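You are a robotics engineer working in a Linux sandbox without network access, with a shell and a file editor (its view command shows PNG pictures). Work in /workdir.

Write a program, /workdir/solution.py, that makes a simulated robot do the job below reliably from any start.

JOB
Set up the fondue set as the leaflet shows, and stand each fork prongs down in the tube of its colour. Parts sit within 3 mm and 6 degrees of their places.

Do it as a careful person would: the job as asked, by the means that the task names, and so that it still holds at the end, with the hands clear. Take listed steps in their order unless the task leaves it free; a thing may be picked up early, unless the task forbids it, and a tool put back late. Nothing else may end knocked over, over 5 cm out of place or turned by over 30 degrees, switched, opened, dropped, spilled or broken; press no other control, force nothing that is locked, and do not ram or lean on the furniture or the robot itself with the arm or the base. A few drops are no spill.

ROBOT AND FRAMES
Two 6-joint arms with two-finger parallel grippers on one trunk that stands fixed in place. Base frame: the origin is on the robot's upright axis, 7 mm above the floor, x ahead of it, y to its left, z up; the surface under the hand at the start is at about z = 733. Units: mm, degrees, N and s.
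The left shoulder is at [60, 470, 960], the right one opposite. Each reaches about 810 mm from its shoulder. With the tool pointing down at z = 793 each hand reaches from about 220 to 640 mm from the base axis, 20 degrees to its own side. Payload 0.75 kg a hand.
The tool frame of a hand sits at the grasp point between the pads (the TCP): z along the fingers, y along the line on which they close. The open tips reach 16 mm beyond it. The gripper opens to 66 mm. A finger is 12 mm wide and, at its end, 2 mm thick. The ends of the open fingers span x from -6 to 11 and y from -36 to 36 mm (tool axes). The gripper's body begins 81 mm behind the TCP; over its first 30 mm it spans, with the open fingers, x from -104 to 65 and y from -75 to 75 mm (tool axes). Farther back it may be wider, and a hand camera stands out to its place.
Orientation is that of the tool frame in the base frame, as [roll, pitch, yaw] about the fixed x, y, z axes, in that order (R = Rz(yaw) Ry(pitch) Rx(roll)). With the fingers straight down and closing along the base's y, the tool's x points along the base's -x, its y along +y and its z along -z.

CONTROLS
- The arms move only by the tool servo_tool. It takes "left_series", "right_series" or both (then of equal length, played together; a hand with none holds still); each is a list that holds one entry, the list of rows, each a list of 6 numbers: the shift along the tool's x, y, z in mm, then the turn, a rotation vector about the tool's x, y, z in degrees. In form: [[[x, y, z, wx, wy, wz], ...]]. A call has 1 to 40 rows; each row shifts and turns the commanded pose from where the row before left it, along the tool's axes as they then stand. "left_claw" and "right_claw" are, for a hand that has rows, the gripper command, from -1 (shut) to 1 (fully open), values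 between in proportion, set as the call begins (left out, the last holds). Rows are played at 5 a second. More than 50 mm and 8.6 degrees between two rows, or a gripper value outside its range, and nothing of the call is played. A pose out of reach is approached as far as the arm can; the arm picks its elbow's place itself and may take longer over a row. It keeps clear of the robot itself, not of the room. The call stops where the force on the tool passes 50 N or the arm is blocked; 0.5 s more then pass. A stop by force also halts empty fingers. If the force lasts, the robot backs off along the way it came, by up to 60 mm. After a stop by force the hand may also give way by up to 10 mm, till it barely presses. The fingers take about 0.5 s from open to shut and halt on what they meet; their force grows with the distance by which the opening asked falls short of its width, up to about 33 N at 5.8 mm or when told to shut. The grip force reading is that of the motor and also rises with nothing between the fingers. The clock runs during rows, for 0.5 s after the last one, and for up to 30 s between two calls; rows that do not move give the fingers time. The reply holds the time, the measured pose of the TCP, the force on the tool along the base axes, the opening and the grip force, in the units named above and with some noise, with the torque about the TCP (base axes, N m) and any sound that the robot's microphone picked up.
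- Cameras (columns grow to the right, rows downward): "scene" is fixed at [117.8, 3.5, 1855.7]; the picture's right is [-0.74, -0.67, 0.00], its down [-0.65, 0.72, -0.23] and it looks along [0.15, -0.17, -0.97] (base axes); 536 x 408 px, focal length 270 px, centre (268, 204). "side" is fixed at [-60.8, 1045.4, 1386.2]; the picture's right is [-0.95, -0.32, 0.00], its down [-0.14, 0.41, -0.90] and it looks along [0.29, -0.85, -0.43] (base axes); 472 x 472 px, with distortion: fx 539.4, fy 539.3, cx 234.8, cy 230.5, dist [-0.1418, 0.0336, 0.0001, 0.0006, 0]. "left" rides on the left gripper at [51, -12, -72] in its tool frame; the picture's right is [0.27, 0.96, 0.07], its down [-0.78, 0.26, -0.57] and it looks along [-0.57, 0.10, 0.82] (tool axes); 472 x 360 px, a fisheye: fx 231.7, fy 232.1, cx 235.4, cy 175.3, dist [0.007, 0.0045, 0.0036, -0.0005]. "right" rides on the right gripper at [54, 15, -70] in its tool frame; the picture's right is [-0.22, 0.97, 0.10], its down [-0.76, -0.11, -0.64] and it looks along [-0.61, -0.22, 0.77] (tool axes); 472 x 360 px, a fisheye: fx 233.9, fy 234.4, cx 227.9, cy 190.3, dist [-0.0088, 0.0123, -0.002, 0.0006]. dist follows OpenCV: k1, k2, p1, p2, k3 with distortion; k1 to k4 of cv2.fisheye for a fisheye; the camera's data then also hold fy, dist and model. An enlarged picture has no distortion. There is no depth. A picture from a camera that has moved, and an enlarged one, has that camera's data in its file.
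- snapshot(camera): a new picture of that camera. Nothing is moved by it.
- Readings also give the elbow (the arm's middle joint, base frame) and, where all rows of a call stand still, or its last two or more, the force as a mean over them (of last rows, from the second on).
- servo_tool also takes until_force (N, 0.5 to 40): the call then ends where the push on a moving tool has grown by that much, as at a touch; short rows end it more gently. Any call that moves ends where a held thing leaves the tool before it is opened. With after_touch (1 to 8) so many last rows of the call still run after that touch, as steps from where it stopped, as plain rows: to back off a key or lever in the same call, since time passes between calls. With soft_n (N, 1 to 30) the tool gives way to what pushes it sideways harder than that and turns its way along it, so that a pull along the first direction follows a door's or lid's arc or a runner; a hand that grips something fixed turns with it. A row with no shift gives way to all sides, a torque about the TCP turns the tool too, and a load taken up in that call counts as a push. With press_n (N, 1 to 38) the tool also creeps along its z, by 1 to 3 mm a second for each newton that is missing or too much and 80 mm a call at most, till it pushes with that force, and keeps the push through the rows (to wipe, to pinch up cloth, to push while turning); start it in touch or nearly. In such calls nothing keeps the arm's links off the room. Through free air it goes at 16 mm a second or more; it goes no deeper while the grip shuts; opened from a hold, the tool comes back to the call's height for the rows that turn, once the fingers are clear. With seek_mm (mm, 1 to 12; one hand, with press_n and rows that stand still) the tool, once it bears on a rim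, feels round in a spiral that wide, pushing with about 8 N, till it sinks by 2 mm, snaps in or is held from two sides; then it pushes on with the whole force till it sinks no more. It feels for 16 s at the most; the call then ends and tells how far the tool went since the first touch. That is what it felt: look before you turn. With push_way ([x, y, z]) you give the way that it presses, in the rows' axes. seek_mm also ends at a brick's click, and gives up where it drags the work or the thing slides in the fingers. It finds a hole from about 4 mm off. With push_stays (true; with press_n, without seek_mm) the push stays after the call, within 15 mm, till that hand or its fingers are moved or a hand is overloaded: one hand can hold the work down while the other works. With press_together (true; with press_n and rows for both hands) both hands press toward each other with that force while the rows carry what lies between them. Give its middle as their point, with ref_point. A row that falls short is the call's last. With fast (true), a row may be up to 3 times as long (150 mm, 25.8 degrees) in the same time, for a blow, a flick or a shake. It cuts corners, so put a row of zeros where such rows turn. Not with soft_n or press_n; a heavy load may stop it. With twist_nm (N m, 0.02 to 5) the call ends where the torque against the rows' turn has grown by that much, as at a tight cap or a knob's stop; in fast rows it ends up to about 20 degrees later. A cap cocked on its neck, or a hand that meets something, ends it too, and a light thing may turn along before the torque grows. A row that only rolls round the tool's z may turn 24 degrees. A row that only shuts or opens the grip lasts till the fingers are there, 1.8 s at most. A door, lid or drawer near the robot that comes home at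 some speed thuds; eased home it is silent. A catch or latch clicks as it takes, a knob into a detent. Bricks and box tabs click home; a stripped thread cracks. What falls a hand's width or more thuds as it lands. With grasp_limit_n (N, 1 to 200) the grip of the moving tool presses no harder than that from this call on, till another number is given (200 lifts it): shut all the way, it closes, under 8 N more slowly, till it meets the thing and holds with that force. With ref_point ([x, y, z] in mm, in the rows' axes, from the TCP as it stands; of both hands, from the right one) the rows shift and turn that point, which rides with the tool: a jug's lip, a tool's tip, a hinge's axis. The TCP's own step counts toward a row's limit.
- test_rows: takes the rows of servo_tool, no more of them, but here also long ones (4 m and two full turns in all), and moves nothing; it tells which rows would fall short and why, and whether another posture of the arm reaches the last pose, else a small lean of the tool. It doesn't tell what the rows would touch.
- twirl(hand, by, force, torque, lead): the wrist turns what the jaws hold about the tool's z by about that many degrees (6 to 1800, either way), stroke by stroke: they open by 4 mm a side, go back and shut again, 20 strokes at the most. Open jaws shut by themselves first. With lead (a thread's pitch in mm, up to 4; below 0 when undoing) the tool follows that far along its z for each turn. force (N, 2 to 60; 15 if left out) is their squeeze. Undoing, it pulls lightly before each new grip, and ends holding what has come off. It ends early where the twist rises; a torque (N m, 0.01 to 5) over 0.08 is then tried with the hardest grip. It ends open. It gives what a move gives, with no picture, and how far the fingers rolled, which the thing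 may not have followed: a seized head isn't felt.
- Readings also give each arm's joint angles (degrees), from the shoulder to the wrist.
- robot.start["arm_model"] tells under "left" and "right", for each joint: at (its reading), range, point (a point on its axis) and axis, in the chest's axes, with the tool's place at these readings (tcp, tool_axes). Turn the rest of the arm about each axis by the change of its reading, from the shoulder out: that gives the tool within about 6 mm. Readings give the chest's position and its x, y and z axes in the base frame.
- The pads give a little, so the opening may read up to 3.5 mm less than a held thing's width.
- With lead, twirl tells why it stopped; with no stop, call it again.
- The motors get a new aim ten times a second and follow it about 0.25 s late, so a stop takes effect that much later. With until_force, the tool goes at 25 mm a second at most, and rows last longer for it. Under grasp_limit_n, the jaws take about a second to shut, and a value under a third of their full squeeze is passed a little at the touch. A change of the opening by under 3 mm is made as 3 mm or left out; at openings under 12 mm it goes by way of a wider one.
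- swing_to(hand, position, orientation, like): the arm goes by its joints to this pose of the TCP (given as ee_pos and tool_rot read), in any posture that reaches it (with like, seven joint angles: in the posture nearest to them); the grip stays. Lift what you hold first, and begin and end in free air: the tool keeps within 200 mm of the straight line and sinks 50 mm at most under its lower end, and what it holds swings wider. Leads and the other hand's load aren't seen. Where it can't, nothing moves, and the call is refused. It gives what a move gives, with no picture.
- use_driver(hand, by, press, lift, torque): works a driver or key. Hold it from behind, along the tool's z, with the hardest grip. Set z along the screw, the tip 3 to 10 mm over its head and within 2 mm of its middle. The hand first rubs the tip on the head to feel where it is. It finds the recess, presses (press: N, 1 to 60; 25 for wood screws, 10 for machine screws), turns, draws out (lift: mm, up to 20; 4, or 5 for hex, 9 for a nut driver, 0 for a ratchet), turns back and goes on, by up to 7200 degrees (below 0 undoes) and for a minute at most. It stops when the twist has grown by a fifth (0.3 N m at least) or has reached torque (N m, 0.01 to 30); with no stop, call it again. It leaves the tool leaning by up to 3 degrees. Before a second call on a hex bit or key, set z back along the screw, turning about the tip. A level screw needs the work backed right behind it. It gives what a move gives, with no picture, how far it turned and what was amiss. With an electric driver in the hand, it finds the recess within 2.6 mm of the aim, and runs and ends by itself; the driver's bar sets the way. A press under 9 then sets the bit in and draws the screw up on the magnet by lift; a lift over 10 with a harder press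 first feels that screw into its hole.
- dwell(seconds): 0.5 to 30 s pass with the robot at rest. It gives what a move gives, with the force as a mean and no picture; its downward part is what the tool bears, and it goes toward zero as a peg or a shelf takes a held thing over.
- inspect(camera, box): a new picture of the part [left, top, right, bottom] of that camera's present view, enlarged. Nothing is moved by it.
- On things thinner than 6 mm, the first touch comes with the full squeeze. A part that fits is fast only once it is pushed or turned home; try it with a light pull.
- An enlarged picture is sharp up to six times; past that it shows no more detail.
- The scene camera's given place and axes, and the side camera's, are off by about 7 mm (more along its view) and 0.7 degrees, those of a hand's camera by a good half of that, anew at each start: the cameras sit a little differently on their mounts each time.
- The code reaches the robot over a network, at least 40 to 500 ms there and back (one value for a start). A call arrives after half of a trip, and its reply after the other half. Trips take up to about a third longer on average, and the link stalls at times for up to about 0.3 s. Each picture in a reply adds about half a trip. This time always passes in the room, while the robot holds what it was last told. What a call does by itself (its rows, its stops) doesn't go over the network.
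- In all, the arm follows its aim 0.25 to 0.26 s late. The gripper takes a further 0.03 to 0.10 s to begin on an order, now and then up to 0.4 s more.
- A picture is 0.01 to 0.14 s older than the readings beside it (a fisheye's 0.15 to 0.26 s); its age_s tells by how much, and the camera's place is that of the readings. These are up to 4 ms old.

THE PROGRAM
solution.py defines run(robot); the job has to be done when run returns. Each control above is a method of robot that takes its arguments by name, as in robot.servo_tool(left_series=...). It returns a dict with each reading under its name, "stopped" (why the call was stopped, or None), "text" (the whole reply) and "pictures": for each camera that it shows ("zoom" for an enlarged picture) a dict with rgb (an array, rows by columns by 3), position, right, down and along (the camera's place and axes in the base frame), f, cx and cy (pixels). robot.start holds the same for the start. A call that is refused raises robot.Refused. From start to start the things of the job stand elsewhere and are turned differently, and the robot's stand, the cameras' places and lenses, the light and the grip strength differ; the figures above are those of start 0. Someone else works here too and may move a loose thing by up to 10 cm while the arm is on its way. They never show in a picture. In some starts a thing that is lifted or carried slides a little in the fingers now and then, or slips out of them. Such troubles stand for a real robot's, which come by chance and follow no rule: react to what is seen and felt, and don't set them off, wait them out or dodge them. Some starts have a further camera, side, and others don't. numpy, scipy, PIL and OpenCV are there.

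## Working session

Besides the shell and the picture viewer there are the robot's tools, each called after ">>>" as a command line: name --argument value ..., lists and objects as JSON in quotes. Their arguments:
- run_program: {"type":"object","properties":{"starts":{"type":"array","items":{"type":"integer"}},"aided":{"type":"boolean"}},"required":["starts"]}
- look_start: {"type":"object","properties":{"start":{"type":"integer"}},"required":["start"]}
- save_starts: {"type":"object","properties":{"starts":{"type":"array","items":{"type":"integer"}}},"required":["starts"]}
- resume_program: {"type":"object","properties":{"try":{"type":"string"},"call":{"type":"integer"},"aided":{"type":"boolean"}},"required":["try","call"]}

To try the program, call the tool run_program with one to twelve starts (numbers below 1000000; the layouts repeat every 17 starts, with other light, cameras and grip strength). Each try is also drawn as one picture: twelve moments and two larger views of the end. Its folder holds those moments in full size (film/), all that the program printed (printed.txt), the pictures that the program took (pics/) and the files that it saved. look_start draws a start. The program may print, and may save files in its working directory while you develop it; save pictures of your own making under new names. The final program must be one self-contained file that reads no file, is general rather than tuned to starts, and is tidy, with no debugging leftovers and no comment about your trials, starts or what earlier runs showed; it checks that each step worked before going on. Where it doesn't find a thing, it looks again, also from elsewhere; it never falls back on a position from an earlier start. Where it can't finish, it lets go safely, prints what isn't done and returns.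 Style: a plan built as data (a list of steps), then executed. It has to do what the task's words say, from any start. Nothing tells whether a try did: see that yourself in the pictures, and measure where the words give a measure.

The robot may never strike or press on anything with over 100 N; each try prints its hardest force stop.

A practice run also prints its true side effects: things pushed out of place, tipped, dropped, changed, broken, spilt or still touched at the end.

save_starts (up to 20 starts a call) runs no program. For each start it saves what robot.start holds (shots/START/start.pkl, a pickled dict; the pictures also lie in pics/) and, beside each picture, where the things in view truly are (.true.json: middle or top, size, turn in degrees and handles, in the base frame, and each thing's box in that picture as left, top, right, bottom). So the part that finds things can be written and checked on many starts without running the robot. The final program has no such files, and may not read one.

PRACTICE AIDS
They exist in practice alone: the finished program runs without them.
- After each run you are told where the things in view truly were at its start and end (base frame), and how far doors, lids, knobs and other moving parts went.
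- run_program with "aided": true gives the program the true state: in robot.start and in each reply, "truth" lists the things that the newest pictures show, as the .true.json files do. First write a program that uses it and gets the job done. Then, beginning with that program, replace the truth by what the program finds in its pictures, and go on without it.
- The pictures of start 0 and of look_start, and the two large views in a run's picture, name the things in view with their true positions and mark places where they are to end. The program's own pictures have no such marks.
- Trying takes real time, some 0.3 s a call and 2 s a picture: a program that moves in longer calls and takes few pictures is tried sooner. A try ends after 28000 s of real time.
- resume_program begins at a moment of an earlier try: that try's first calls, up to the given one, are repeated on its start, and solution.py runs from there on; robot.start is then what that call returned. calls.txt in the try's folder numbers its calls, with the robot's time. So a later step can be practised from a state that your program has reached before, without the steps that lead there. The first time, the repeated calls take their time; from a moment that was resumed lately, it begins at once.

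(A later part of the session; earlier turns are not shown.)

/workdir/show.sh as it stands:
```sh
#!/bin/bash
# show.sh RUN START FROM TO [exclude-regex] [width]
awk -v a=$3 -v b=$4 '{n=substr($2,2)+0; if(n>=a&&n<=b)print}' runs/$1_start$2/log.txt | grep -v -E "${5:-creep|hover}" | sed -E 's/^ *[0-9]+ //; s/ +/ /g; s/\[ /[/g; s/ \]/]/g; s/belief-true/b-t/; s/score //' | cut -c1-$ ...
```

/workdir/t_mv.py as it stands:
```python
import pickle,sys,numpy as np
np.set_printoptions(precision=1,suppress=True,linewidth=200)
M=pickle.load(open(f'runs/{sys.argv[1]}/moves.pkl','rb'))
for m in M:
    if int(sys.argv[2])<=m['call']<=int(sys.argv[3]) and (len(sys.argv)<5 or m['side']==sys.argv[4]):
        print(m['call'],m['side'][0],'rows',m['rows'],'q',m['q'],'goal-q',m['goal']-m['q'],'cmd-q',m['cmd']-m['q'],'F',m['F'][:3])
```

```bash
cd /workdir && grep -n "MOVE caq" runs/036_start45/log.txt; ./show.sh 036 45 700 776 'pic' 130; ./show.sh 036 45 860 905 'pic' 130; ls runs/036_start45/s0*.jpg | head -8
```

```text
840:  986 #672 MOVE caquelon right cost 17.3 grasp 401 [ 460.2 -350.3  763.5] real 1005
876: 1056 #704 MOVE caquelon right cost 13.2 grasp 206 final real 1058
1021: 1192 #799 MOVE caquelon right cost 27.3 grasp 206 final real 1189
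1063: 1254 #843 MOVE caquelon right cost 25.6 grasp 206 final real 1264
#700 straight err [-0.4 -0.2 -2.] 0.3 open 16.1
#703 caquelon tilt 0.0 true [247.9 -120.3 36.5] yaw -51 tilt 14 b-t [0.6 3.3 -1.9]
#704 MOVE caquelon right cost 13.2 grasp 206 final real 1058
#705 travel right err [-0.9 -2. -0.2] q [33 11 133 -58 42 -48] open 24.2
#707 caquelon tilt 0.0 true [247.9 -120.3 36.5] yaw -52 tilt 13 b-t [0.6 3.3 -1.9]
#708 caquelon tilt 13.7 true [247.9 -120.3 36.5] yaw -52 tilt 13 b-t [-0.3 0.2 1.]
#709 creep err [-1.2 -3.4 -1.4] 0.7 sl 0+-++- open 24.2
#710 creep err [0.9 -1.2 -0.3] 0.6 sl 0-0+-- open 24.2
#711 creep err [0.2 -1.3 0.5] 0.3 sl +00-++ open 24.2
#711 hover 13 [0.2 -1.3 13.2]
#714 caquelon tilt 13.8 true [247.9 -120.3 36.5] yaw -52 tilt 13 b-t [0.2 0.2 1.2]
#715 creep err [1.6 -0.8 0.8] 0.9 sl 0+0--+ open 24.2
#716 creep err [0. -0.3 0.4] 0.5 sl +00++- open 24.2
#716 hover 4 [0. -0.3 5.3]
#717 creep err [-2.5 -2.2 -2.5] 0.7 sl 0+0--+ open 24.2
#717 sink [-2.5 -2.2 -1.7]
#718 grip 0 -> 5.2 32.9
#719 straight err [0.5 -1. -0.4] 0.3 open 5.5
#722 caquelon tilt 14.6 true [249.9 -124.4 78.5] yaw -50 tilt 14 b-t [1.1 0.6 1.]
#723 travel right err [-0.9 2.6 -3.5] q [41 42 59 -25 48 -125] open 5.5
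#724 travel left err [2.2 1.7 1.9] q [-16 31 85 -79 56 -13] open 37.7
#726 slab tilt 0.4 true [0. -0. 43.5] yaw 0 tilt 0 b-t [-0. 0. 0.]
#727 caquelon tilt 1.7 true [-87.1 -2.5 163.5] yaw 0 tilt 1 b-t [-1. -0.4 -0.3]
#729 caquelon tilt 1.7 true [-87.1 -2.5 162.5] yaw 0 tilt 1 b-t [-1. -0.1 0.7]
#730 creep err [0.5 -2.1 -1.2] 0.6 sl 00+--+ open 5.5
#731 creep err [-1.1 -0.7 -0.3] 1.1 sl 000+-- open 5.5
#731 hover 14 [-1.1 -0.7 14.6]
#733 caquelon tilt 1.0 true [-83. -0.6 149.5] yaw 0 tilt 1 b-t [-1.2 -1. 0.6]
#735 caquelon tilt 1.1 true [-83. -0.6 149.5] yaw 0 tilt 1 b-t [-1. -1. 0.9]
#736 creep err [-0.6 1.6 -1.9] 0.6 sl ++0-0+ open 5.5
#737 creep err [2.4 -0.6 2.3] 0.4 sl 00--+- open 5.5
#738 creep err [2.3 -2.8 1.] 0.8 sl 0+0++- open 5.5
#739 creep err [0.1 -0.2 0.2] 0.9 sl +00-++ open 5.5
#739 hover 9.5 [0.1 -0.2 10.7]
#740 creep err [1.1 -1.2 -1.4] 1.2 sl 0+0--+ open 5.5
#741 creep err [1.8 0.2 -0.3] 1.2 sl 0+0+-- open 5.5
#741 sink [1.8 0.2 0.8]
#743 caquelon tilt 1.3 true [-84. 2.5 136.5] yaw -1 tilt 1 b-t [-1.3 -0.2 -0.2]
#745 caquelon tilt 1.5 true [-84. 2.5 136.5] yaw -1 tilt 1 b-t [-1.3 -0.5 -0.]
#745 entered True 2.0 1.4
#746 creep err [0.4 1.5 0.7] 1.1 sl +00-++ open 5.5
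#747 creep err [0.9 0.3 0.] 1.1 sl 000-+- open 5.5
#748 creep err [0.5 0.5 -0.] 1.1 sl 000++- open 5.5
#749 creep err [2. -0.6 0.1] 1.2 sl 000-0- open 5.5
#750 creep err [2.1 0.4 0.4] 0.9 sl 000++- open 5.5
#750 hover 2 [2.1 0.4 2.1]
#751 creep err [1.6 -0.4 0.7] 1.2 sl 0+0++- open 5.5
#751 sink [1.6 -0.4 1.1]
#753 caquelon tilt 1.2 true [-84. 2.5 136.5] yaw -1 tilt 1 b-t [-0.8 -0.1 -0.2]
#755 caquelon tilt 1.3 true [-84. 2.5 136.5] yaw -1 tilt 1 b-t [-0.8 -0.2 0.]
#756 creep err [1.8 0.8 0.3] 1.2 sl 00-++- open 5.5
#757 creep err [1.4 0.4 -1.2] 1.3 sl 000++- open 5.5
#758 creep err [1.5 0.4 -0.2] 1.3 sl 000++- open 5.5
#759 creep err [1. 0.4 -0.2] 1.4 sl 000++- open 5.5
#760 creep err [2.1 -0.3 -1.3] 1.2 sl 000-0- open 5.5
#760 hover 3.5 [2.1 -0.3 2.2]
#761 creep err [2.1 -1.4 0.8] 1.3 sl 0+0++- open 5.5
#761 sink [2.1 -1.4 1.2]
#763 caquelon tilt 1.5 true [-83. 3.4 136.5] yaw 0 tilt 1 b-t [-0.7 -0.6 -0.1]
#765 caquelon tilt 1.6 true [-83. 3.4 136.5] yaw 0 tilt 1 b-t [-0.9 -0.3 -0.3]
#766 creep err [2.2 1.8 1.] 1.0 sl +0--++ open 5.5
#767 creep err [3.5 0.8 0.7] 1.0 sl 000++- open 5.5
#768 creep err [3. 0.1 1.1] 1.1 sl 000++- open 5.5
#769 creep err [3. 0.1 0.] 1.1 sl 000++- open 5.5
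#770 creep err [3. -0.2 -0.4] 1.3 sl 000++- open 5.5
#770 hover 4.5 [3. -0.2 5.2]
#771 creep err [2.2 -0.6 0.7] 1.5 sl 0+0+0- open 5.5
#772 creep err [2.2 -0.4 1.2] 1.5 sl 0+0+0- open 5.5
#773 creep err [2.9 0.4 3.2] 1.4 sl 0+0+-- open 5.5
#774 sink [4.1 -0.3 1.7]
#776 caquelon tilt 1.4 true [-83.9 4.5 136.5] yaw 0 tilt 1 b-t [-1. -0. 0.4]
#860 straight err [-0.1 0.1 0.8] 0.4 open 5.5
#863 caquelon tilt 3.2 true [-80.4 -24.6 178.5] yaw -4 tilt 3 b-t [-0.5 -1.5 1.3]
#864 travel right err [1.8 -0.9 -1.3] q [41 42 59 -28 48 -122] open 5.5
#865 travel left err [1.2 2.6 1.8] q [-16 31 85 -79 57 -13] open 37.7
#867 slab tilt 0.4 true [0. -0. 43.5] yaw 0 tilt 0 b-t [0. 0. 0.]
#868 caquelon tilt 0.1 true [-83. 3.4 164.5] yaw -1 tilt 0 b-t [-1.6 -0.9 0.2]
#870 caquelon tilt 0.1 true [-83. 3.4 163.5] yaw -1 tilt 0 b-t [-1.8 -1. -0.2]
#871 creep err [-0.5 -0.2 -2.9] 0.4 sl 00+--+ open 5.5
#871 hover 14 [-0.5 -0.2 13.2]
#873 caquelon tilt 0.6 true [-83. -0.6 148.5] yaw -1 tilt 0 b-t [-1.4 -0.4 0.8]
#875 caquelon tilt 0.8 true [-83. -0.6 148.5] yaw -1 tilt 0 b-t [-1.5 -0.5 1.]
#876 creep err [-0.9 -0.7 -1.8] 0.5 sl 0+0--0 open 5.5
#877 creep err [1.4 0.1 0.9] 0.3 sl 000--+ open 5.5
#878 creep err [1.3 0.1 -0.1] 0.2 sl 000++- open 5.5
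#879 creep err [-0.5 -1.7 -1.7] 0.7 sl 000++- open 5.5
#880 creep err [-1.3 -0.6 -0.] 0.6 sl 000+-+ open 5.5
#881 creep err [0.9 1.8 2.4] 0.3 sl 000--+ open 5.5
#882 creep err [-0.8 -0.2 0.5] 0.4 sl 000-+- open 5.5
#883 creep err [1.1 1.1 1.4] 0.1 sl 000--+ open 5.5
#883 hover 9.5 [1.1 1.1 11.4]
#884 creep err [-0.4 0.5 1.3] 0.4 sl 0+0++0 open 5.5
#885 creep err [-0.5 0.8 1.4] 0.6 sl 0+0--+ open 5.5
#886 creep err [0.3 1.6 3.5] 0.3 sl 0+0--+ open 5.5
#887 creep err [0.3 -0.2 0.9] 0.8 sl 0+0-0+ open 5.5
#887 sink [0.3 -0.2 -0.5]
#889 caquelon tilt 0.7 true [-83. 1.4 135.5] yaw -1 tilt 0 b-t [-1.3 -0.7 -0.]
#891 caquelon tilt 0.7 true [-83. 1.4 135.5] yaw -1 tilt 0 b-t [-1.4 -0.6 0.6]
#891 entered True 1.0 0.7
#891 hover 2 [0.6 -0. 0.6]
#891 sink [0.6 -0. 0.6]
#892 caquelon tilt 0.6 true [-83. 1.4 135.5] yaw -1 tilt 0 b-t [-1.5 -0.7 0.3]
#894 caquelon tilt 0.6 true [-83. 1.4 135.5] yaw -1 tilt 0 b-t [-1.5 -0.6 0.1]
#895 grip 17.5 -> 17.4 0.0
#896 straight err [-0.4 -0.2 -1.9] 0.3 open 17.4
#898 caquelon tilt 0.2 true [-83. 1.4 135.5] yaw -1 tilt 0 b-t [-1.7 -0.9 0.1]
#899 caquelon tilt 0.2 true [-83. 1.4 135.5] yaw -1 tilt 0 b-t [-1.5 -0.9 -0.]
#899 DONE caquelon error 0.11 [-0.1 0.2 0.1 0. -0.1 -0.5] true [-83. 1.4 135.5] yaw -1 tilt 0 b-t [-1.5 -0.8 -0.]
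runs/036_start45/s007.jpg
runs/036_start45/s027.jpg
runs/036_start45/s045.jpg
runs/036_start45/s062.jpg
runs/036_start45/s065.jpg
runs/036_start45/s068.jpg
runs/036_start45/s081.jpg
runs/036_start45/s084.jpg
```

```bash
cd /workdir && python3 t_mv.py 036_start45 723 775 right | cut -c1-200; python3 t_mv.py 036_start45 811 826 right | cut -c1-200
```

```text
723 r rows 28 q [  40.8   41.6   59.3  -25.4   47.8 -124.7] goal-q [-0.3 -0.6  0.6 -0.1 -0.4 -0.2] cmd-q [ 0.1 -1.7  1.  -0.2 -1.2  1.3] F [4.  4.8 2.1]
730 r rows 6 q [  40.6   41.8   61.8  -27.3   45.3 -121.9] goal-q [ 0.1 -0.1  0.2 -0.2 -0.4  0.1] cmd-q [ 0.1 -3.2  0.9 -0.4 -1.4  1.6] F [11.   9.4 -3. ]
731 r rows 1 q [  40.5   41.7   61.9  -26.8   44.9 -123. ] goal-q [ 0.   0.1 -0.1 -0.2 -0.   0.6] cmd-q [-0.  -3.  -0.2 -0.2 -1.2  1.3] F [-10.6  -8.7  -8.5]
736 r rows 2 q [  40.9   42.6   61.8  -27.8   44.7 -121. ] goal-q [ 0.  -0.2  0.1 -0.5  0.2  0.2] cmd-q [ 0.3 -1.6  0.1 -0.9 -0.6  1.8] F [-11.6 -10.9  -2.5]
737 r rows 1 q [  40.7   42.5   61.2  -28.    45.3 -121.5] goal-q [0.2 0.1 0.2 0.  0.1 0.2] cmd-q [ 0.1 -3.2 -0.7 -0.6 -0.4  1.3] F [ -7.6  -7.4 -11.1]
738 r rows 2 q [  40.5   42.5   61.1  -27.5   45.5 -122.1] goal-q [ 0.3  0.1  0.   0.1 -0.1  0.1] cmd-q [ 0.2 -1.4  0.1 -0.1 -0.5  1.3] F [-9.3 -9.7 -2.7]
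739 r rows 2 q [  40.8   42.6   61.   -27.3   45.8 -121.8] goal-q [ 0.1 -0.   0.2 -0.6 -0.1  0.4] cmd-q [ 0.4 -3.2  0.2 -1.1 -0.6  2.2] F [ 4.7  3.9 -6.5]
740 r rows 2 q [  40.7   43.1   61.1  -27.6   45.4 -121.2] goal-q [ 0.1 -0.1 -0.2  0.   0.  -0.6] cmd-q [ 0.1 -1.5 -0.1 -0.7 -1.2  1.4] F [-17.7 -15.   -3.3]
741 r rows 2 q [  40.6   43.6   60.9  -27.4   45.  -121.4] goal-q [ 0.1 -0.2  0.3 -0.1 -0.  -0.2] cmd-q [ 0.1 -1.6  0.3 -0.4 -1.2  1. ] F [-21.7 -16.6  -3. ]
746 r rows 1 q [  41.    43.6   60.7  -27.9   45.4 -120.9] goal-q [-0.1 -0.   0.2 -0.2 -0.1 -0.2] cmd-q [ 0.3 -3.2  0.2 -1.  -0.6  1.8] F [-8.8 -8.4 -8.4]
747 r rows 1 q [  40.9   43.6   60.8  -28.    45.4 -121.1] goal-q [ 0.1  0.1 -0.1 -0.2  0.2  0. ] cmd-q [ 0.1 -3.1 -0.1 -1.  -0.3  1.3] F [-9.5 -8.9 -8.9]
748 r rows 1 q [  40.9   43.5   60.8  -27.9   45.4 -121.1] goal-q [-0.   0.  -0.  -0.1 -0.  -0.2] cmd-q [ 0.  -3.2  0.  -0.4 -0.6  1.1] F [-1.4 -0.1 -6.9]
749 r rows 1 q [  40.9   43.6   60.7  -28.4   45.5 -121.2] goal-q [ 0.  -0.1  0.2  0.4 -0.  -0. ] cmd-q [ 0.  -3.3  0.2 -0.4 -0.8  1.3] F [ 9.4  8.9 -4. ]
750 r rows 1 q [  40.9   43.7   60.6  -28.3   45.3 -121.1] goal-q [-0.  -0.   0.   0.4  0.2 -0.3] cmd-q [ 0.  -3.2  0.1  0.1 -0.3  1. ] F [15.3 13.9 -3.3]
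751 r rows 2 q [  40.8   43.7   60.7  -27.9   45.5 -121.2] goal-q [ 0.1  0.  -0.   0.   0.1 -0.2] cmd-q [ 0.1 -1.4 -0.  -0.3 -0.4  1.1] F [ 4.1  4.5 -0.2]
756 r rows 1 q [  40.6   43.6   60.4  -27.    45.5 -121.7] goal-q [ 0.1  0.1 -0.2 -0.1  0.4 -0.6] cmd-q [ 0.1 -3.2 -1.  -0.4 -0.1  0.7] F [ -9.5  -8.2 -10.3]
757 r rows 1 q [  40.6   43.6   60.5  -27.    45.3 -121.9] goal-q [ 0.   0.  -0.2  0.1  0.2 -0.5] cmd-q [ 0.  -3.2 -0.1 -0.2 -0.3  0.8] F [11.9 11.8 -4.2]
758 r rows 1 q [  40.5   43.6   60.5  -26.9   45.2 -122.2] goal-q [ 0.1 -0.   0.  -0.1  0.2 -0.1] cmd-q [ 0.1 -3.2  0.1 -0.4 -0.3  1.2] F [16.4 15.1 -3.4]
759 r rows 1 q [  40.5   43.6   60.6  -26.8   45.2 -122.2] goal-q [-0.   0.  -0.1 -0.   0.1 -0.2] cmd-q [ 0.  -3.2 -0.  -0.3 -0.4  1. ] F [ 1.4  1.8 -8.5]
760 r rows 1 q [  40.4   43.6   60.6  -27.    45.  -122.5] goal-q [ 0.1 -0.  -0.   0.1  0.2  0.1] cmd-q [ 0.1 -3.2 -0.  -0.6 -0.8  1.4] F [-5.9 -3.7 -7. ]
761 r rows 2 q [  40.4   43.6   60.7  -26.9   45.  -122.4] goal-q [ 0.1  0.1 -0.1  0.3  0.1 -0.2] cmd-q [ 0.1 -1.4 -0.1  0.  -0.4  1.1] F [-12.1 -11.6  -2.7]
766 r rows 2 q [  40.9   43.6   60.1  -27.6   45.8 -121.4] goal-q [ 0.1  0.1 -0.2  0.   0.7 -0.5] cmd-q [ 0.4 -3.1 -1.  -0.8  0.2  1.5] F [ -9.   -8.6 -10. ]
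767 r rows 2 q [  40.7   43.6   59.9  -27.4   45.8 -121.6] goal-q [ 0.2 -0.   0.1 -0.1  0.4 -0.3] cmd-q [ 0.2 -3.2  0.1 -0.4 -0.1  1. ] F [ 9.9  9.2 -5.1]
768 r rows 2 q [  40.6   43.6   60.   -27.3   45.8 -121.8] goal-q [ 0.   0.  -0.1  0.5  0.3 -0.7] cmd-q [ 0.  -3.2 -0.   0.2 -0.2  0.6] F [ 0.5 -0.4 -6.8]
769 r rows 2 q [  40.6   43.6   60.   -27.3   45.8 -121.8] goal-q [ 0.   0.   0.   0.5  0.2 -0.7] cmd-q [ 0.  -3.2  0.   0.2 -0.4  0.6] F [-0.1  0.1 -6.7]
770 r rows 2 q [  40.5   43.7   59.8  -27.    45.9 -122.5] goal-q [ 0.1 -0.1  0.2  0.2  0.1 -0.1] cmd-q [ 0.1 -3.3  0.2 -0.1 -0.4  1.2] F [10.6 10.4 -4.9]
771 r rows 5 q [  40.5   43.9   60.   -26.9   45.8 -122.4] goal-q [ 0.   0.1 -0.2  0.3  0.2 -0.4] cmd-q [ 0.  -1.4 -0.1  0.1 -0.6  0.9] F [-9.4 -8.2 -2. ]
772 r rows 2 q [  40.5   43.9   60.   -26.8   45.7 -122.5] goal-q [ 0.   0.1 -0.1  0.3  0.1 -0.3] cmd-q [ 0.  -1.6 -0.   0.  -0.8  1. ] F [ 0.2  0.8 -0.6]
773 r rows 2 q [  40.4   44.    60.   -26.8   45.4 -122.5] goal-q [ 0.   0.2  0.1  0.2  0.2 -0.2] cmd-q [ 0.1 -1.3  0.1 -0.1 -1.   1.1] F [-9.8 -8.2  0.2]
774 r rows 1 q [  40.3   43.9   60.1  -26.8   45.2 -122.4] goal-q [ 0.1  0.1 -0.1  0.   0.2 -0.1] cmd-q [ 0.1 -3.2 -0.1 -0.5 -0.6  1.5] F [ 2.   2.2 -6.8]
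811 r rows 2 q [  40.4   43.2   62.4  -28.9   43.2 -123. ] goal-q [ 0.2 -0.  -0.  -0.1 -0.   0.2] cmd-q [ 0.  -0.8  0.1 -0.4 -0.3  0.7] F [-14.2 -12.9   0.3]
813 r rows 12 q [  40.2   43.1   57.5  -25.8   49.3 -127. ] goal-q [ 0.2 -2.2  0.4 -0.4  0.1 -0. ] cmd-q [ 0.1 -7.1 -0.7 -0.2 -0.2  0.8] F [ 17.1  12.7 -20.2]
826 r rows 2 q [  43.    42.5   59.8  -25.7   55.2 -120.7] goal-q [-0.   0.1  0.5  0.  -0.  -0.4] cmd-q [-0.  -0.9 -0.3 -0.4 -0.4  0.8] F [-20.4 -17.6  -3. ]
```

View /workdir/runs/036_start45/s062.jpg

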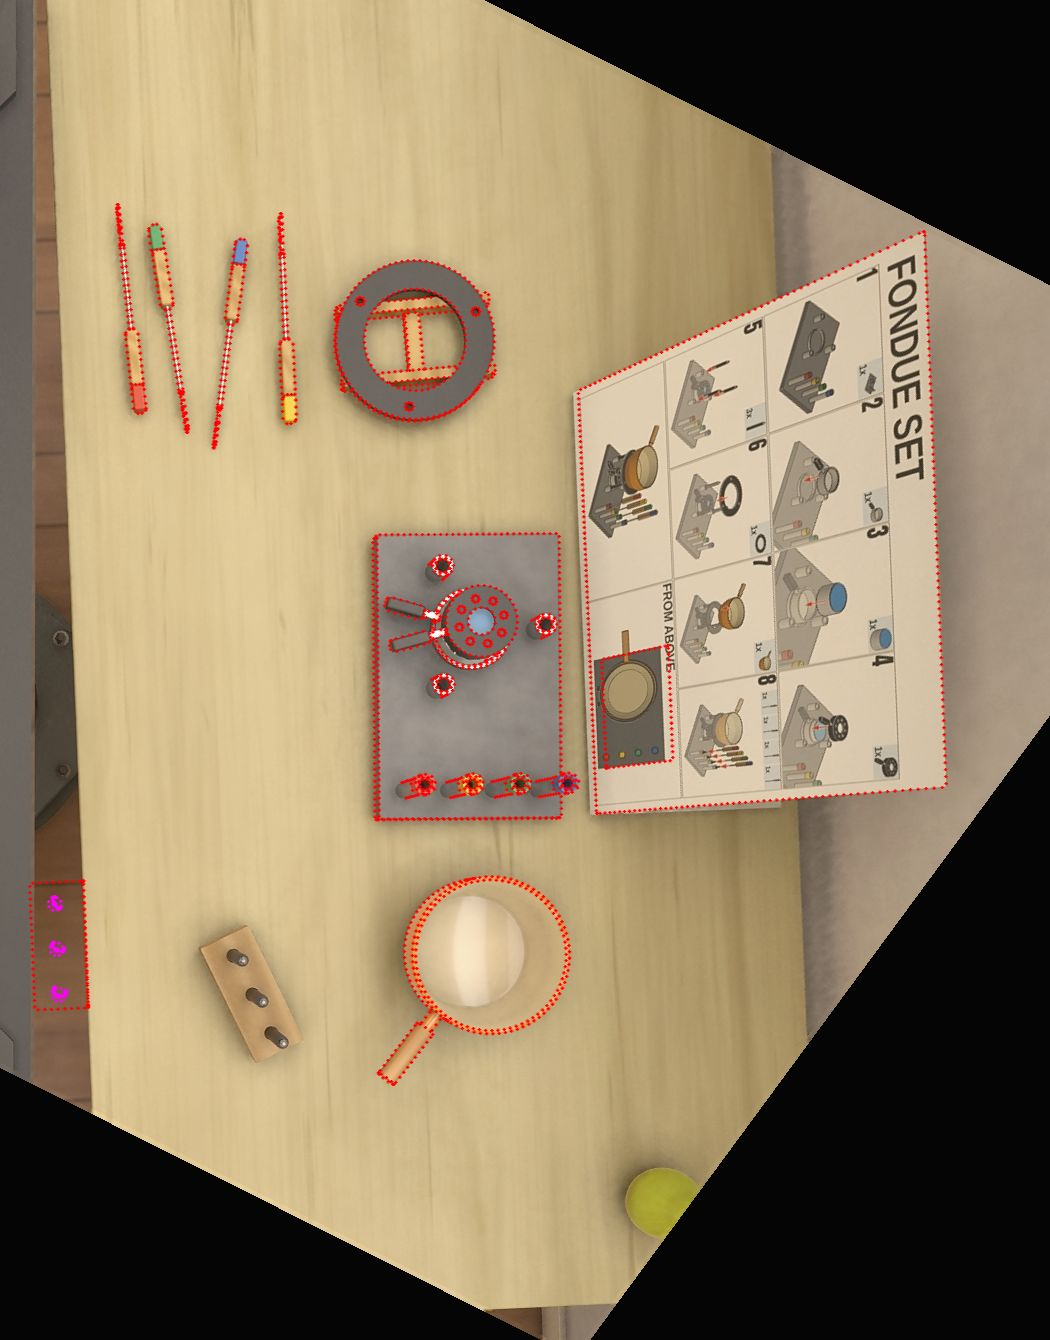

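```bash
cd /workdir && cat src/f_top.py; sed -n 1,250p src/d_view.py
```

```text
# ---------------------------------------------------------------------------
# The table from above: where each kind of thing may lie
# ---------------------------------------------------------------------------

AREA = np.array([[130.0, -740.0], [820.0, 600.0]])      # the part of the table that the arms reach
DOWNWARD = turn(0, 180)


def tile_boxes(picture, height):
    """Boxes of the overhead picture that cover the table at about a pixel per millimetre."""
    grid = np.stack(np.meshgrid(*(np.arange(a, b + 1, 30) for a, b in AREA.T), [height]), -1).reshape(-1, 3)
    seen, whole = apply(inverse(camera_pose(picture)), grid), Image(picture)
    pixels = whole.pixels(seen)
    pixels = pixels[whole.contains(pixels, 0)]
    size = whole.size * max(1 / 5.5, whole.f / np.median(seen[:, 2]))
    low, high = pixels.min(0), pixels.max(0)
    counts = np.ceil((high - low - 0.06 * size) / (0.94 * size)).astype(int)
    corners = itertools.product(*map(np.linspace, low, high - size, counts))
    return [[*map(float, corner), *map(float, corner + size)] for corner in map(np.array, corners)
            if (np.abs(pixels - corner - size / 2) < 0.47 * size).all(1).any()]


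def join_tiles(whole, tiles, eye, height):
    """One picture from the place of the camera that looks straight down."""
    f, (x, y) = eye[2, 3] - height, eye[:2, 3]
    cx, cy = x - AREA[0, 0], AREA[1, 1] - y
    size = (int(AREA[1, 0] - AREA[0, 0]) + 360, int(AREA[1, 1] - AREA[0, 1]))
    turned = pose(rotation=eye[:3, :3].T @ DOWNWARD[:3, :3])
    rays = turned[:3, :3] @ np.linalg.inv([[f, 0, cx - 0.5], [0, f, cy - 0.5], [0, 0, 1]])
    total = np.full((size[1], size[0], 4), 1e-9, np.float32)
    for picture in [whole, *tiles]:
        rows, columns = (np.minimum(np.arange(n), np.arange(n)[::-1]) for n in picture["rgb"].shape[:2])
        weight = np.clip((np.minimum.outer(rows, columns) - 1) / 12, 0, 1) * (1e-4 if picture is whole else 1)
        lens = np.array([[picture["f"], 0, picture["cx"] - 0.5], [0, picture["f"], picture["cy"] - 0.5], [0, 0, 1]])
        layers = np.dstack([picture["rgb"] * weight[..., None], weight]).astype(np.float32)
        total += cv2.warpPerspective(layers, lens @ rays, size, flags=cv2.INTER_LINEAR | cv2.WARP_INVERSE_MAP)
    rgb = np.clip(total[..., :3] / total[..., 3:] + 0.5, 0, 255).astype(np.uint8)
    return Image(dict(rgb=rgb, f=f, cx=cx, cy=cy), turned)


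class TopSearch:
    """Slides and turns the level edges of a shape over the table, each at its own height."""

    def __init__(self, image):
        self.image, self.maps = image, edge_maps(image.smooth(0.9), 2)
        self.corner = shift(AREA[0, 0], AREA[1, 1]) @ DOWNWARD
        self.size = tuple(((AREA[1] - AREA[0] + [100, 0]) // 2).astype(int).tolist())
        self.cells = apply(self.corner, np.stack(np.meshgrid(*map(np.arange, self.size), [0]), -1)[:, :, 0] * 2)

    def level_maps(self, table, height):
        plane = (table @ shift(z=height) @ self.corner)[:3, [0, 1, 3]] * [2, 2, 1]
        lens = np.c_[np.eye(2) * self.image.f, self.image.centre] / 2
        warp, size = np.r_[lens, [UP]] @ plane, (self.size[0] + 80, self.size[1])
        return [cv2.warpPerspective(m, warp, size, flags=cv2.INTER_LINEAR | cv2.WARP_INVERSE_MAP) for m in self.maps]

    @staticmethod
    def template(shape, rest):
        """The level edges that show from above; short edges get more than their share of the points."""
        back = inverse(rest)
        eyes = [apply(back, polar(r, a, 5000)[:3, 3]) for r, a in ((1, 0), (900, 10), (900, 130), (900, 250))]
        points, tangents, numbers = shape.outline(eyes[0], 1.5)
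        keep = ~np.any([shape.hides(points, eye) for eye in eyes], 0) & (np.abs(tangents @ rest[2, :3]) < 0.3)
        shares = np.cumsum(keep / np.sqrt(np.bincount(numbers)[numbers]))
        chosen = np.searchsorted(shares, spread(keep.sum(), 2.0) * shares[-1])
        return apply(rest, points[chosen]), tangents[chosen] @ rest[:3, :3].T

    def candidates(self, table, kind, rest, yaws, weights, count):
        """The best poses on the table (given in the picture's axes), with a weight for each place of the anchor."""
        points, tangents = self.template(kind.shape, rest)
        levels = np.round(points[:, 2] / 7)
        groups = [(levels == n, self.level_maps(table, points[levels == n, 2].mean())) for n in np.unique(levels)]
        anchor = apply(rest, kind.anchor)
        best, best_yaw = np.zeros(weights.shape, np.float32), np.zeros(weights.shape)
        for yaw in yaws:
            spin = (DOWNWARD @ turn(2, yaw))[:3, :3]
            pixels, normals = (points - anchor) @ spin[:2].T, tangents @ spin[[1, 0]].T * [-1, 1]
            response = sum(match_edges(maps, pixels[g], normals[g], 0, self.size) * np.float32(g.mean())
                           for g, maps in groups)
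            best_yaw[response > best] = yaw
            best = np.maximum(best, response)
        return [flat(*self.cells[peak], best_yaw[peak]) @ shift(*-anchor[:2]) @ rest
                for peak, value in peaks(best * weights, count, 5) if value > 0.1]


def chroma(tones):
    return np.stack([tones[..., 0] - tones[..., 1], (tones[..., 0] + tones[..., 1]) / 2 - tones[..., 2]], -1)


def likeness(tones, grey, colour):
    """From 0 to 1, how much more these tones resemble a colour than the other colours, wood or grey."""
    references = np.array([COLOURS[colour], *(v for k, v in COLOURS.items() if k != colour), (0.18, 0.4), (0, 0)])
    distances = ((chroma(tones - grey)[..., None, :] - references) ** 2).sum(-1)
    shares = np.exp((distances.min(-1, keepdims=True) - distances) / 0.06)
    return shares[..., 0] / shares.sum(-1)


# ---------------------------------------------------------------------------
# Pictures: projecting edges into them and measuring where the edges lie
# ---------------------------------------------------------------------------

def camera_pose(picture):
    axes = np.c_[picture["right"], picture["down"], picture["along"]]
    u, _, v = np.linalg.svd(axes)
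    return pose(picture["position"], u @ v)


class Image:
    """A picture without distortion; its axes may be turned against those of its camera."""

    def __init__(self, picture, turned=np.eye(4)):
        self.rgb = np.ascontiguousarray(picture["rgb"])
        self.f = float(picture["f"])
        self.centre = np.array([picture["cx"], picture["cy"]], float) - 0.5
        self.turned = turned
        self.size = np.array(self.rgb.shape[1::-1])
        self.tones = np.log(self.rgb.astype(np.float32) + 30)
        self.blurred = {}

    def smooth(self, sigma):
        if sigma not in self.blurred:
            self.blurred[sigma] = cv2.GaussianBlur(self.tones, (0, 0), sigma)
        return self.blurred[sigma]

    def maps(self):
        return edge_maps(self.smooth(0.8), 1)

    def pixels(self, points):
        return points[..., :2] / np.maximum(points[..., 2:], 1e-3) * self.f + self.centre

    def contains(self, pixels, border=2):
        return ((pixels >= border) & (pixels <= self.size - 1 - border)).all(-1)

    def colours(self, points):
        pixels = self.pixels(points)
        x, y = np.round(pixels[self.contains(pixels)]).astype(int).T
        return self.tones[y, x]

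    def normals(self, points, tangents):
        """Unit normals of the projected edges, and the pixels that a millimetre of edge covers."""
        along = (tangents[:, :2] - points[:, :2] / points[:, 2:] * tangents[:, 2:]) / points[:, 2:] * self.f
        length = np.linalg.norm(along, axis=1)
        return np.c_[-along[:, 1], along[:, 0]] / np.maximum(length, 1e-9)[:, None], length

    def edges_across(self, pixels, normals, reach, blur, keep=4):
        """The offsets along each normal at which edges lie, and their strengths from 0 to 1."""
        stride = max(0.5, 0.6 * blur)
        offsets = np.arange(-math.ceil(reach / stride) - 2, math.ceil(reach / stride) + 3) * stride
        tangents = np.c_[normals[:, 1], -normals[:, 0]]
        line = pixels[:, None] + offsets[None, :, None] * normals[:, None]
        side = 1.2 * blur * tangents[:, None]
        strips = [cv2.remap(self.smooth(blur), (line + k * side).astype(np.float32), None, cv2.INTER_CUBIC,
                            borderMode=cv2.BORDER_REPLICATE) for k in (-1, 0, 1)]
        across = np.linalg.norm(np.gradient(sum(strips) / 3, stride, axis=1), axis=2)
        along = np.linalg.norm(strips[2] - strips[0], axis=2) / (2.4 * blur)
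        before, here, after = across[:, :-2], across[:, 1:-1], across[:, 2:]
        contrast = (np.maximum(here - 1.5 * along[:, 1:-1], 0) * math.hypot(blur, 0.8)) ** 2
        strength = contrast / (contrast + 0.05 ** 2) * (0.7 + 0.3 * contrast / (contrast + 0.2 ** 2))
        strength *= (here > before) & (here >= after) & self.contains(line[:, 1:-1], 1)
        peak = offsets[1:-1] + stride * 0.5 * (before - after) / np.minimum(before - 2 * here + after, -1e-9)
        best = np.argsort(-strength * np.exp(-0.5 * (offsets[1:-1] / reach) ** 2), axis=1)[:, :keep]
        strength = np.take_along_axis(strength, best, 1)
        return np.where(strength > 0, np.take_along_axis(peak, best, 1), 0), strength


DIRECTIONS = 12     # of edges
SEEN = 0.38         # the share of its edges by which a thing counts as seen


def edge_maps(tones, slack):
    """For each edge direction, how well each pixel serves as such an edge, at half the picture's size."""
    gx, gy = cv2.Scharr(tones, -1, 1, 0, scale=1 / 32), cv2.Scharr(tones, -1, 0, 1, scale=1 / 32)
    xx, yy, xy = (sum(cv2.split(product)) for product in (gx * gx, gy * gy, gx * gy))
    power = np.hypot(xx - yy, 2 * xy)
    angle = 0.5 * np.arctan2(2 * xy, xx - yy)
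    ridge = power / (cv2.dilate(power, np.ones((3, 3))) + 1e-9)
    strength = 255 * power / (power + 0.04 ** 2) * ridge
    kernel = cv2.getStructuringElement(cv2.MORPH_ELLIPSE, (2 * slack + 1,) * 2)
    maps = []
    for k in range(DIRECTIONS):
        fit = np.cos(angle - np.float32(k * np.pi / DIRECTIONS)) ** 2
        fit *= fit * fit
        single = cv2.dilate((strength * fit * fit).astype(np.uint8), kernel)
        maps.append(cv2.GaussianBlur(single, (0, 0), 1.2)[::2, ::2].astype(np.uint16))
    return maps


def match_edges(maps, pixels, normals, low, size):
    """The mean edge response of at most 250 points, shifted from low on in steps of two pixels."""
    total = np.zeros(size[::-1], np.uint16)
    bins = np.round(np.arctan2(normals[:, 1], normals[:, 0]) / np.pi * DIRECTIONS).astype(int) % DIRECTIONS
    height, width = maps[0].shape
    for (x, y), k in zip(np.round((pixels + low) / 2).astype(int).tolist(), bins.tolist()):
        x0, y0, x1, y1 = max(x, 0), max(y, 0), min(x + size[0], width), min(y + size[1], height)
        if x0 < x1 and y0 < y1:
            total[y0 - y:y1 - y, x0 - x:x1 - x] += maps[k][y0:y1, x0:x1]
    return total.astype(np.float32) / (255 * max(len(pixels), 1))


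def peaks(response, count, radius):
    """The highest cells of a map that lie this far apart, each with its value."""
    found = []
    for _ in range(count):
        row, column = map(int, np.unravel_index(response.argmax(), response.shape))
        found.append(((row, column), float(response[row, column])))
        cv2.circle(response, (column, row), radius, -1.0, -1)
    return found


def some(count, most):
    return np.unique(np.linspace(0, count - 1, min(count, most)).astype(int))


@dataclass
class Fit:
    """A shape's pose in the axes of a picture, and what the edges tell about a step from there."""
    at: np.ndarray
    score: float = 0.0
    length: float = 0.0
    information: np.ndarray = None
    pull: np.ndarray = None

    @property
    def good(self):
        return self.score > SEEN

    @property
    def hidden(self):
        """Whether too little of the shape would show to tell anything."""
        return self.length < 40


class Sighting:
    """One shape in one picture, behind the shapes that may hide it (each with its pose and a margin)."""

    def __init__(self, image, shape, screens=()):
        self.image, self.shape, self.screens = image, shape, screens

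    def scale(self, at):
        """Pixels per millimetre."""
        return self.image.f / max(apply(at, self.shape.middle)[2], 60.0)

    def edges(self, at, pitch=4.0):
        """The visible edge points, their tangents, edge numbers, and the share of pitch that each covers."""
        eye, spacing = inverse(at)[:3, 3], pitch / self.scale(at)
        points, tangents, numbers = self.shape.outline(eye, spacing)
        seen = apply(at, points)
        keep = np.flatnonzero((seen[:, 2] > 15) & self.image.contains(self.image.pixels(seen)))
        keep = keep[~self.shape.hides(points[keep], eye)]
        for shape, place, margin in self.screens:
            back = inverse(place)
            keep = keep[~shape.hides(apply(back, seen[keep]), back[:3, 3], margin)]
        stretch = self.image.normals(seen[keep], tangents[keep] @ at[:3, :3].T)[1]
        return points[keep], tangents[keep], numbers[keep], np.minimum(1, stretch * spacing / pitch)

    def slopes(self, at, points, tangents):
        """The edge points' pixels and normals, and how a step of the shape moves them along the normals."""
        seen = apply(at, points)
        normals = self.image.normals(seen, tangents @ at[:3, :3].T)[0]
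        slope = np.c_[normals, -(normals * seen[:, :2]).sum(1) / seen[:, 2]] * self.image.f / seen[:, 2:] @ at[:3, :3]
        return self.image.pixels(seen), normals, np.c_[slope, np.radians(np.cross(points, slope))]

    def fit(self, expected, covariance, tries=5):
        """The best fit among the poses that the covariance allows."""
        points, tangents, _, cover = self.edges(expected, 8.0)
        if cover.sum() < 5:
            return Fit(expected)
        slopes = self.slopes(expected, points, tangents)[2]
        doubt = float(np.sqrt(np.percentile(((slopes @ covariance) * slopes).sum(1), 98)))
        if doubt < 2.5:
            return self.settle(expected, expected, covariance, doubt + 0.7)
        starts = self.guesses(expected, covariance, points[cover > 0.4], tangents[cover > 0.4],
                              tries if doubt < 25 else 2 * tries)
        fits = [self.settle(start, expected, covariance, 3.5) for start in starts]
        surprise = [self.surprise(fit, expected, covariance) for fit in fits]
        return max(zip(fits, surprise), key=lambda pair: pair[0].score - 0.003 * pair[1])[0]

    @staticmethod
    def surprise(fit, expected, covariance):
        off = unstep(inverse(expected) @ fit.at)
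        return float(off @ np.linalg.solve(covariance + 0.1 ** 2 * np.eye(6), off))

    def guesses(self, expected, covariance, points, tangents, keep):
        """Poses drawn from the covariance, each slid over the picture to where its edges match best."""
        if len(points) < 5:
            return [expected]
        chosen = some(len(points), 160)
        points, tangents, image = points[chosen], tangents[chosen], self.image
        middle = points[np.argmin(np.linalg.norm(points - points.mean(0), axis=1))]
        seen = apply(expected, middle)
        across = np.c_[np.eye(2), -seen[:2] / seen[2]] * image.f / seen[2] @ expected[:3, :3]
        moves = np.c_[across, np.radians(np.cross(middle, across))]
        spot = moves @ covariance @ moves.T + 2.0 * np.eye(2)
        gain = covariance @ moves.T @ np.linalg.inv(spot)
        values, vectors = np.linalg.eigh(covariance - gain @ moves @ covariance)
        root = vectors * np.sqrt(np.maximum(values, 0))
        bend = np.sqrt(np.percentile(((self.slopes(expected, points, tangents)[2] @ root) ** 2).sum(1), 90))
        draws = np.random.default_rng(0).normal(size=(int(np.clip(2 * bend ** 2, 1, 150)), 6))
        draws[0] = 0
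        reach = 2 * np.ceil(np.clip(1.7 * np.sqrt(np.diag(spot)), 2, 90)).astype(int)
        shifts = np.stack(np.meshgrid(*(np.arange(-r, r + 1, 2) for r in reach)), -1)
        penalty = 0.004 * ((shifts @ np.linalg.inv(spot)) * shifts).sum(-1)
        found = []
        for draw in draws:
            at = expected @ step(root @ draw)
            pixels, normals, _ = self.slopes(at, points, tangents)
            response = match_edges(image.maps, pixels, normals, -reach, tuple(reach + 1)) - penalty
            for peak, value in peaks(response, 4, 3):
                found.append((value - 0.002 * draw @ draw, at, image.pixels(apply(at, middle)) + shifts[peak]))
        starts, traces = [], []
        for _, at, aim in sorted(found, key=lambda entry: -entry[0])[:4 * keep]:
            for _ in range(3):
                at = at @ step(gain @ (aim - image.pixels(apply(at, middle))))
            pixels, normals, _ = self.slopes(at, points, tangents)
            if all(np.percentile(np.abs(((pixels - other) * normals).sum(1)), 80) > 2.5 for other in traces):
                starts.append(at)
                traces.append(pixels)
        return starts[:keep]

    def settle(self, at, expected, covariance, slack):
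        """Draws the shape onto the edges near it, with a tolerance in pixels that shrinks by rounds."""
        finest = max(0.9, 0.25 * self.scale(at))
        rounds = [s for s in slack * 0.65 ** np.arange(6) if s > 1.1 * finest] + [finest] * 2
        for sigma in rounds:
            points, tangents, numbers, cover = self.edges(at)
            if cover.sum() < 8:
                return Fit(at)
            pixels, normals, slopes = self.slopes(at, points, tangents)
            offsets, strength = self.image.edges_across(pixels, normals, 2.5 * sigma + 1, 0.8)
            back, move = unstep(inverse(at) @ expected), np.zeros(6)
            for _ in range(4):
                near = strength * np.exp(-0.5 * ((offsets - (slopes @ move)[:, None]) / sigma) ** 2)
                shares = near / (near.sum(1, keepdims=True) + 0.15) * cover[:, None]
                # The points of one edge share its errors, so a long edge counts for less than their sum.
                crowd = np.bincount(numbers, shares.sum(1))[numbers]
                weights = shares / ((0.6 * sigma) ** 2 + crowd * (0.25 * finest) ** 2)[:, None]
                information = slopes.T @ (slopes * weights.sum(1)[:, None])
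                pull = slopes.T @ (weights * offsets).sum(1)
                move = back + covariance @ np.linalg.solve(np.eye(6) + information @ covariance,
                                                           pull - information @ back)
            at = at @ step(move)
        score = float(near.max(1) @ cover / cover.sum()) / self.shape.clarity
        return Fit(at, score, 4.0 * cover.sum() / self.scale(at), information, pull - information @ move)
```

```bash
cd /workdir && sed -n 60,110p src/e_belief.py; ls; cat t_st.py; ls runs/036_start45 | grep -v jpg | head -30; ls runs/036_start45/pics | head -20
```

```text
        self.belief.covariance[self.index, self.index] += carry @ covariance @ carry.T

    @property
    def local(self):
        return self.nominal @ step(self.belief.mean[self.index])

    @property
    def pose(self):
        return self.parent.pose @ self.local if self.parent else self.local

    def slopes(self):
        slopes = self.parent.slopes() if self.parent else np.zeros((6, len(self.belief.mean)))
        slopes[:, self.index] += adjoint(self.pose @ step(-self.belief.mean[self.index] / 2))
        return slopes


class Thing(Frame):
    """A part or an obstacle. It has no parent for as long as its place isn't known."""

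    def __init__(self, belief, kind, colour=None):
        super().__init__(belief)
        self.kind, self.colour = kind, colour
        self.name = f"{colour} {kind.name}" if colour else kind.name
        self.seated = False
        self.missed = []        # the places at which it was sought in vain

    def misses_at(self, place):
        return sum(norm(apply(place, self.shape.middle) - spot) < 12 for spot in self.missed)

    def lose(self):
        self.missed, self.parent, self.seated = [self.middle], None, False

    @property
    def located(self):
        return self.parent.located if isinstance(self.parent, Thing) else self.parent is not None

    @property
    def shape(self):
        return self.kind.shape

    @property
    def middle(self):
        return apply(self.pose, self.shape.middle)
__pycache__
build.sh
calib1.py
calib2.py
calib3.py
calib4.py
calib5.py
calib6.py
calib7.py
cov.sh
dev.py
dev_tail.py
devtools.py
exp1.py
exp2.py
exp_head.py
fin.sh
fing.py
fing2.py
fric.py
grip0.py
leaf.py
lg.sh
m.png
montage.py
offers.py
ortho0.py
picks.py
pics
runs
shapes_dev.py
shots
show.sh
solution.py
src
src_bak4
src_bak5
src_bak7
src_bak8
src_bak9
start0
sub.py
t2.py
t_a.py
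t_col.py
t_div.py
t_edges.py
t_el.py
t_fe.py
t_fr.py
t_g.py
t_head.py
t_ho.py
t_hov.py
t_j.py
t_j2.py
t_lay.py
t_lift.py
t_map.py
t_mem.py
t_mount.py
t_mv.py
t_plan.py
t_pot.py
t_q.py
t_q2.py
t_ring.py
t_rp.py
t_rq.py
t_rr.py
t_rs.py
t_sat.py
t_see.py
t_st.py
t_stop.py
t_top.py
t_tq.py
t_v.py
t_vis.py
t_why.py
tab.py
truth.py
v
x_ctl.py
x_drag.py
x_force.py
x_keep.py
x_modes.py
x_mount.py
x_probe.py
x_ring.py
x_ring2.py
x_str.py
x_sync.py
x_tip.py
x_views.py
exec(open('dev.py').read())
def load(run,call):
    st=pickle.load(open(f'runs/{run}/start.pkl','rb'))
    class R: start=st; Refused=KeyError
    k=Worker(R); w=k.world; S=pickle.load(open(f'runs/{run}/state{call}.pkl','rb'))
    fr=[w.table,w.overhead]+w.things+[f for a in w.arms for f in(a.base,a.hand,a.camera)]
    for f,(p,n,s) in zip(fr,S['frames']):
        if not isinstance(f.parent,Arm): f.parent=None if p is None else fr[p]
        f.nominal=n; f.seated=s
    w.belief.mean,w.belief.covariance=S['mean'],S['cov']; k.planner.ground=S['ground']
    for a,d in zip(w.arms,S['arms']): a.joints,a.opening,a.claw,a.parked=d['joints'],d['opening'],d['claw'],d['parked']; a.held=None if d['held'] is None else fr[d['held']]
    return k,w
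calls.txt
film
film.png
log.txt
moves.pkl
pics
printed.txt
solution.py
start.pkl
state255.pkl
state270.pkl
state344.pkl
state359.pkl
state460.pkl
state475.pkl
state819.pkl
state821.pkl
state823.pkl
state825.pkl
000_left.json
000_left.png
000_right.json
000_right.png
000_scene.json
000_scene.png
000_side.json
000_side.png
004_scene.json
004_scene.png
005_zoom.json
005_zoom.png
006_zoom.json
006_zoom.png
007_zoom.json
007_zoom.png
008_zoom.json
008_zoom.png
009_zoom.json
009_zoom.png
```

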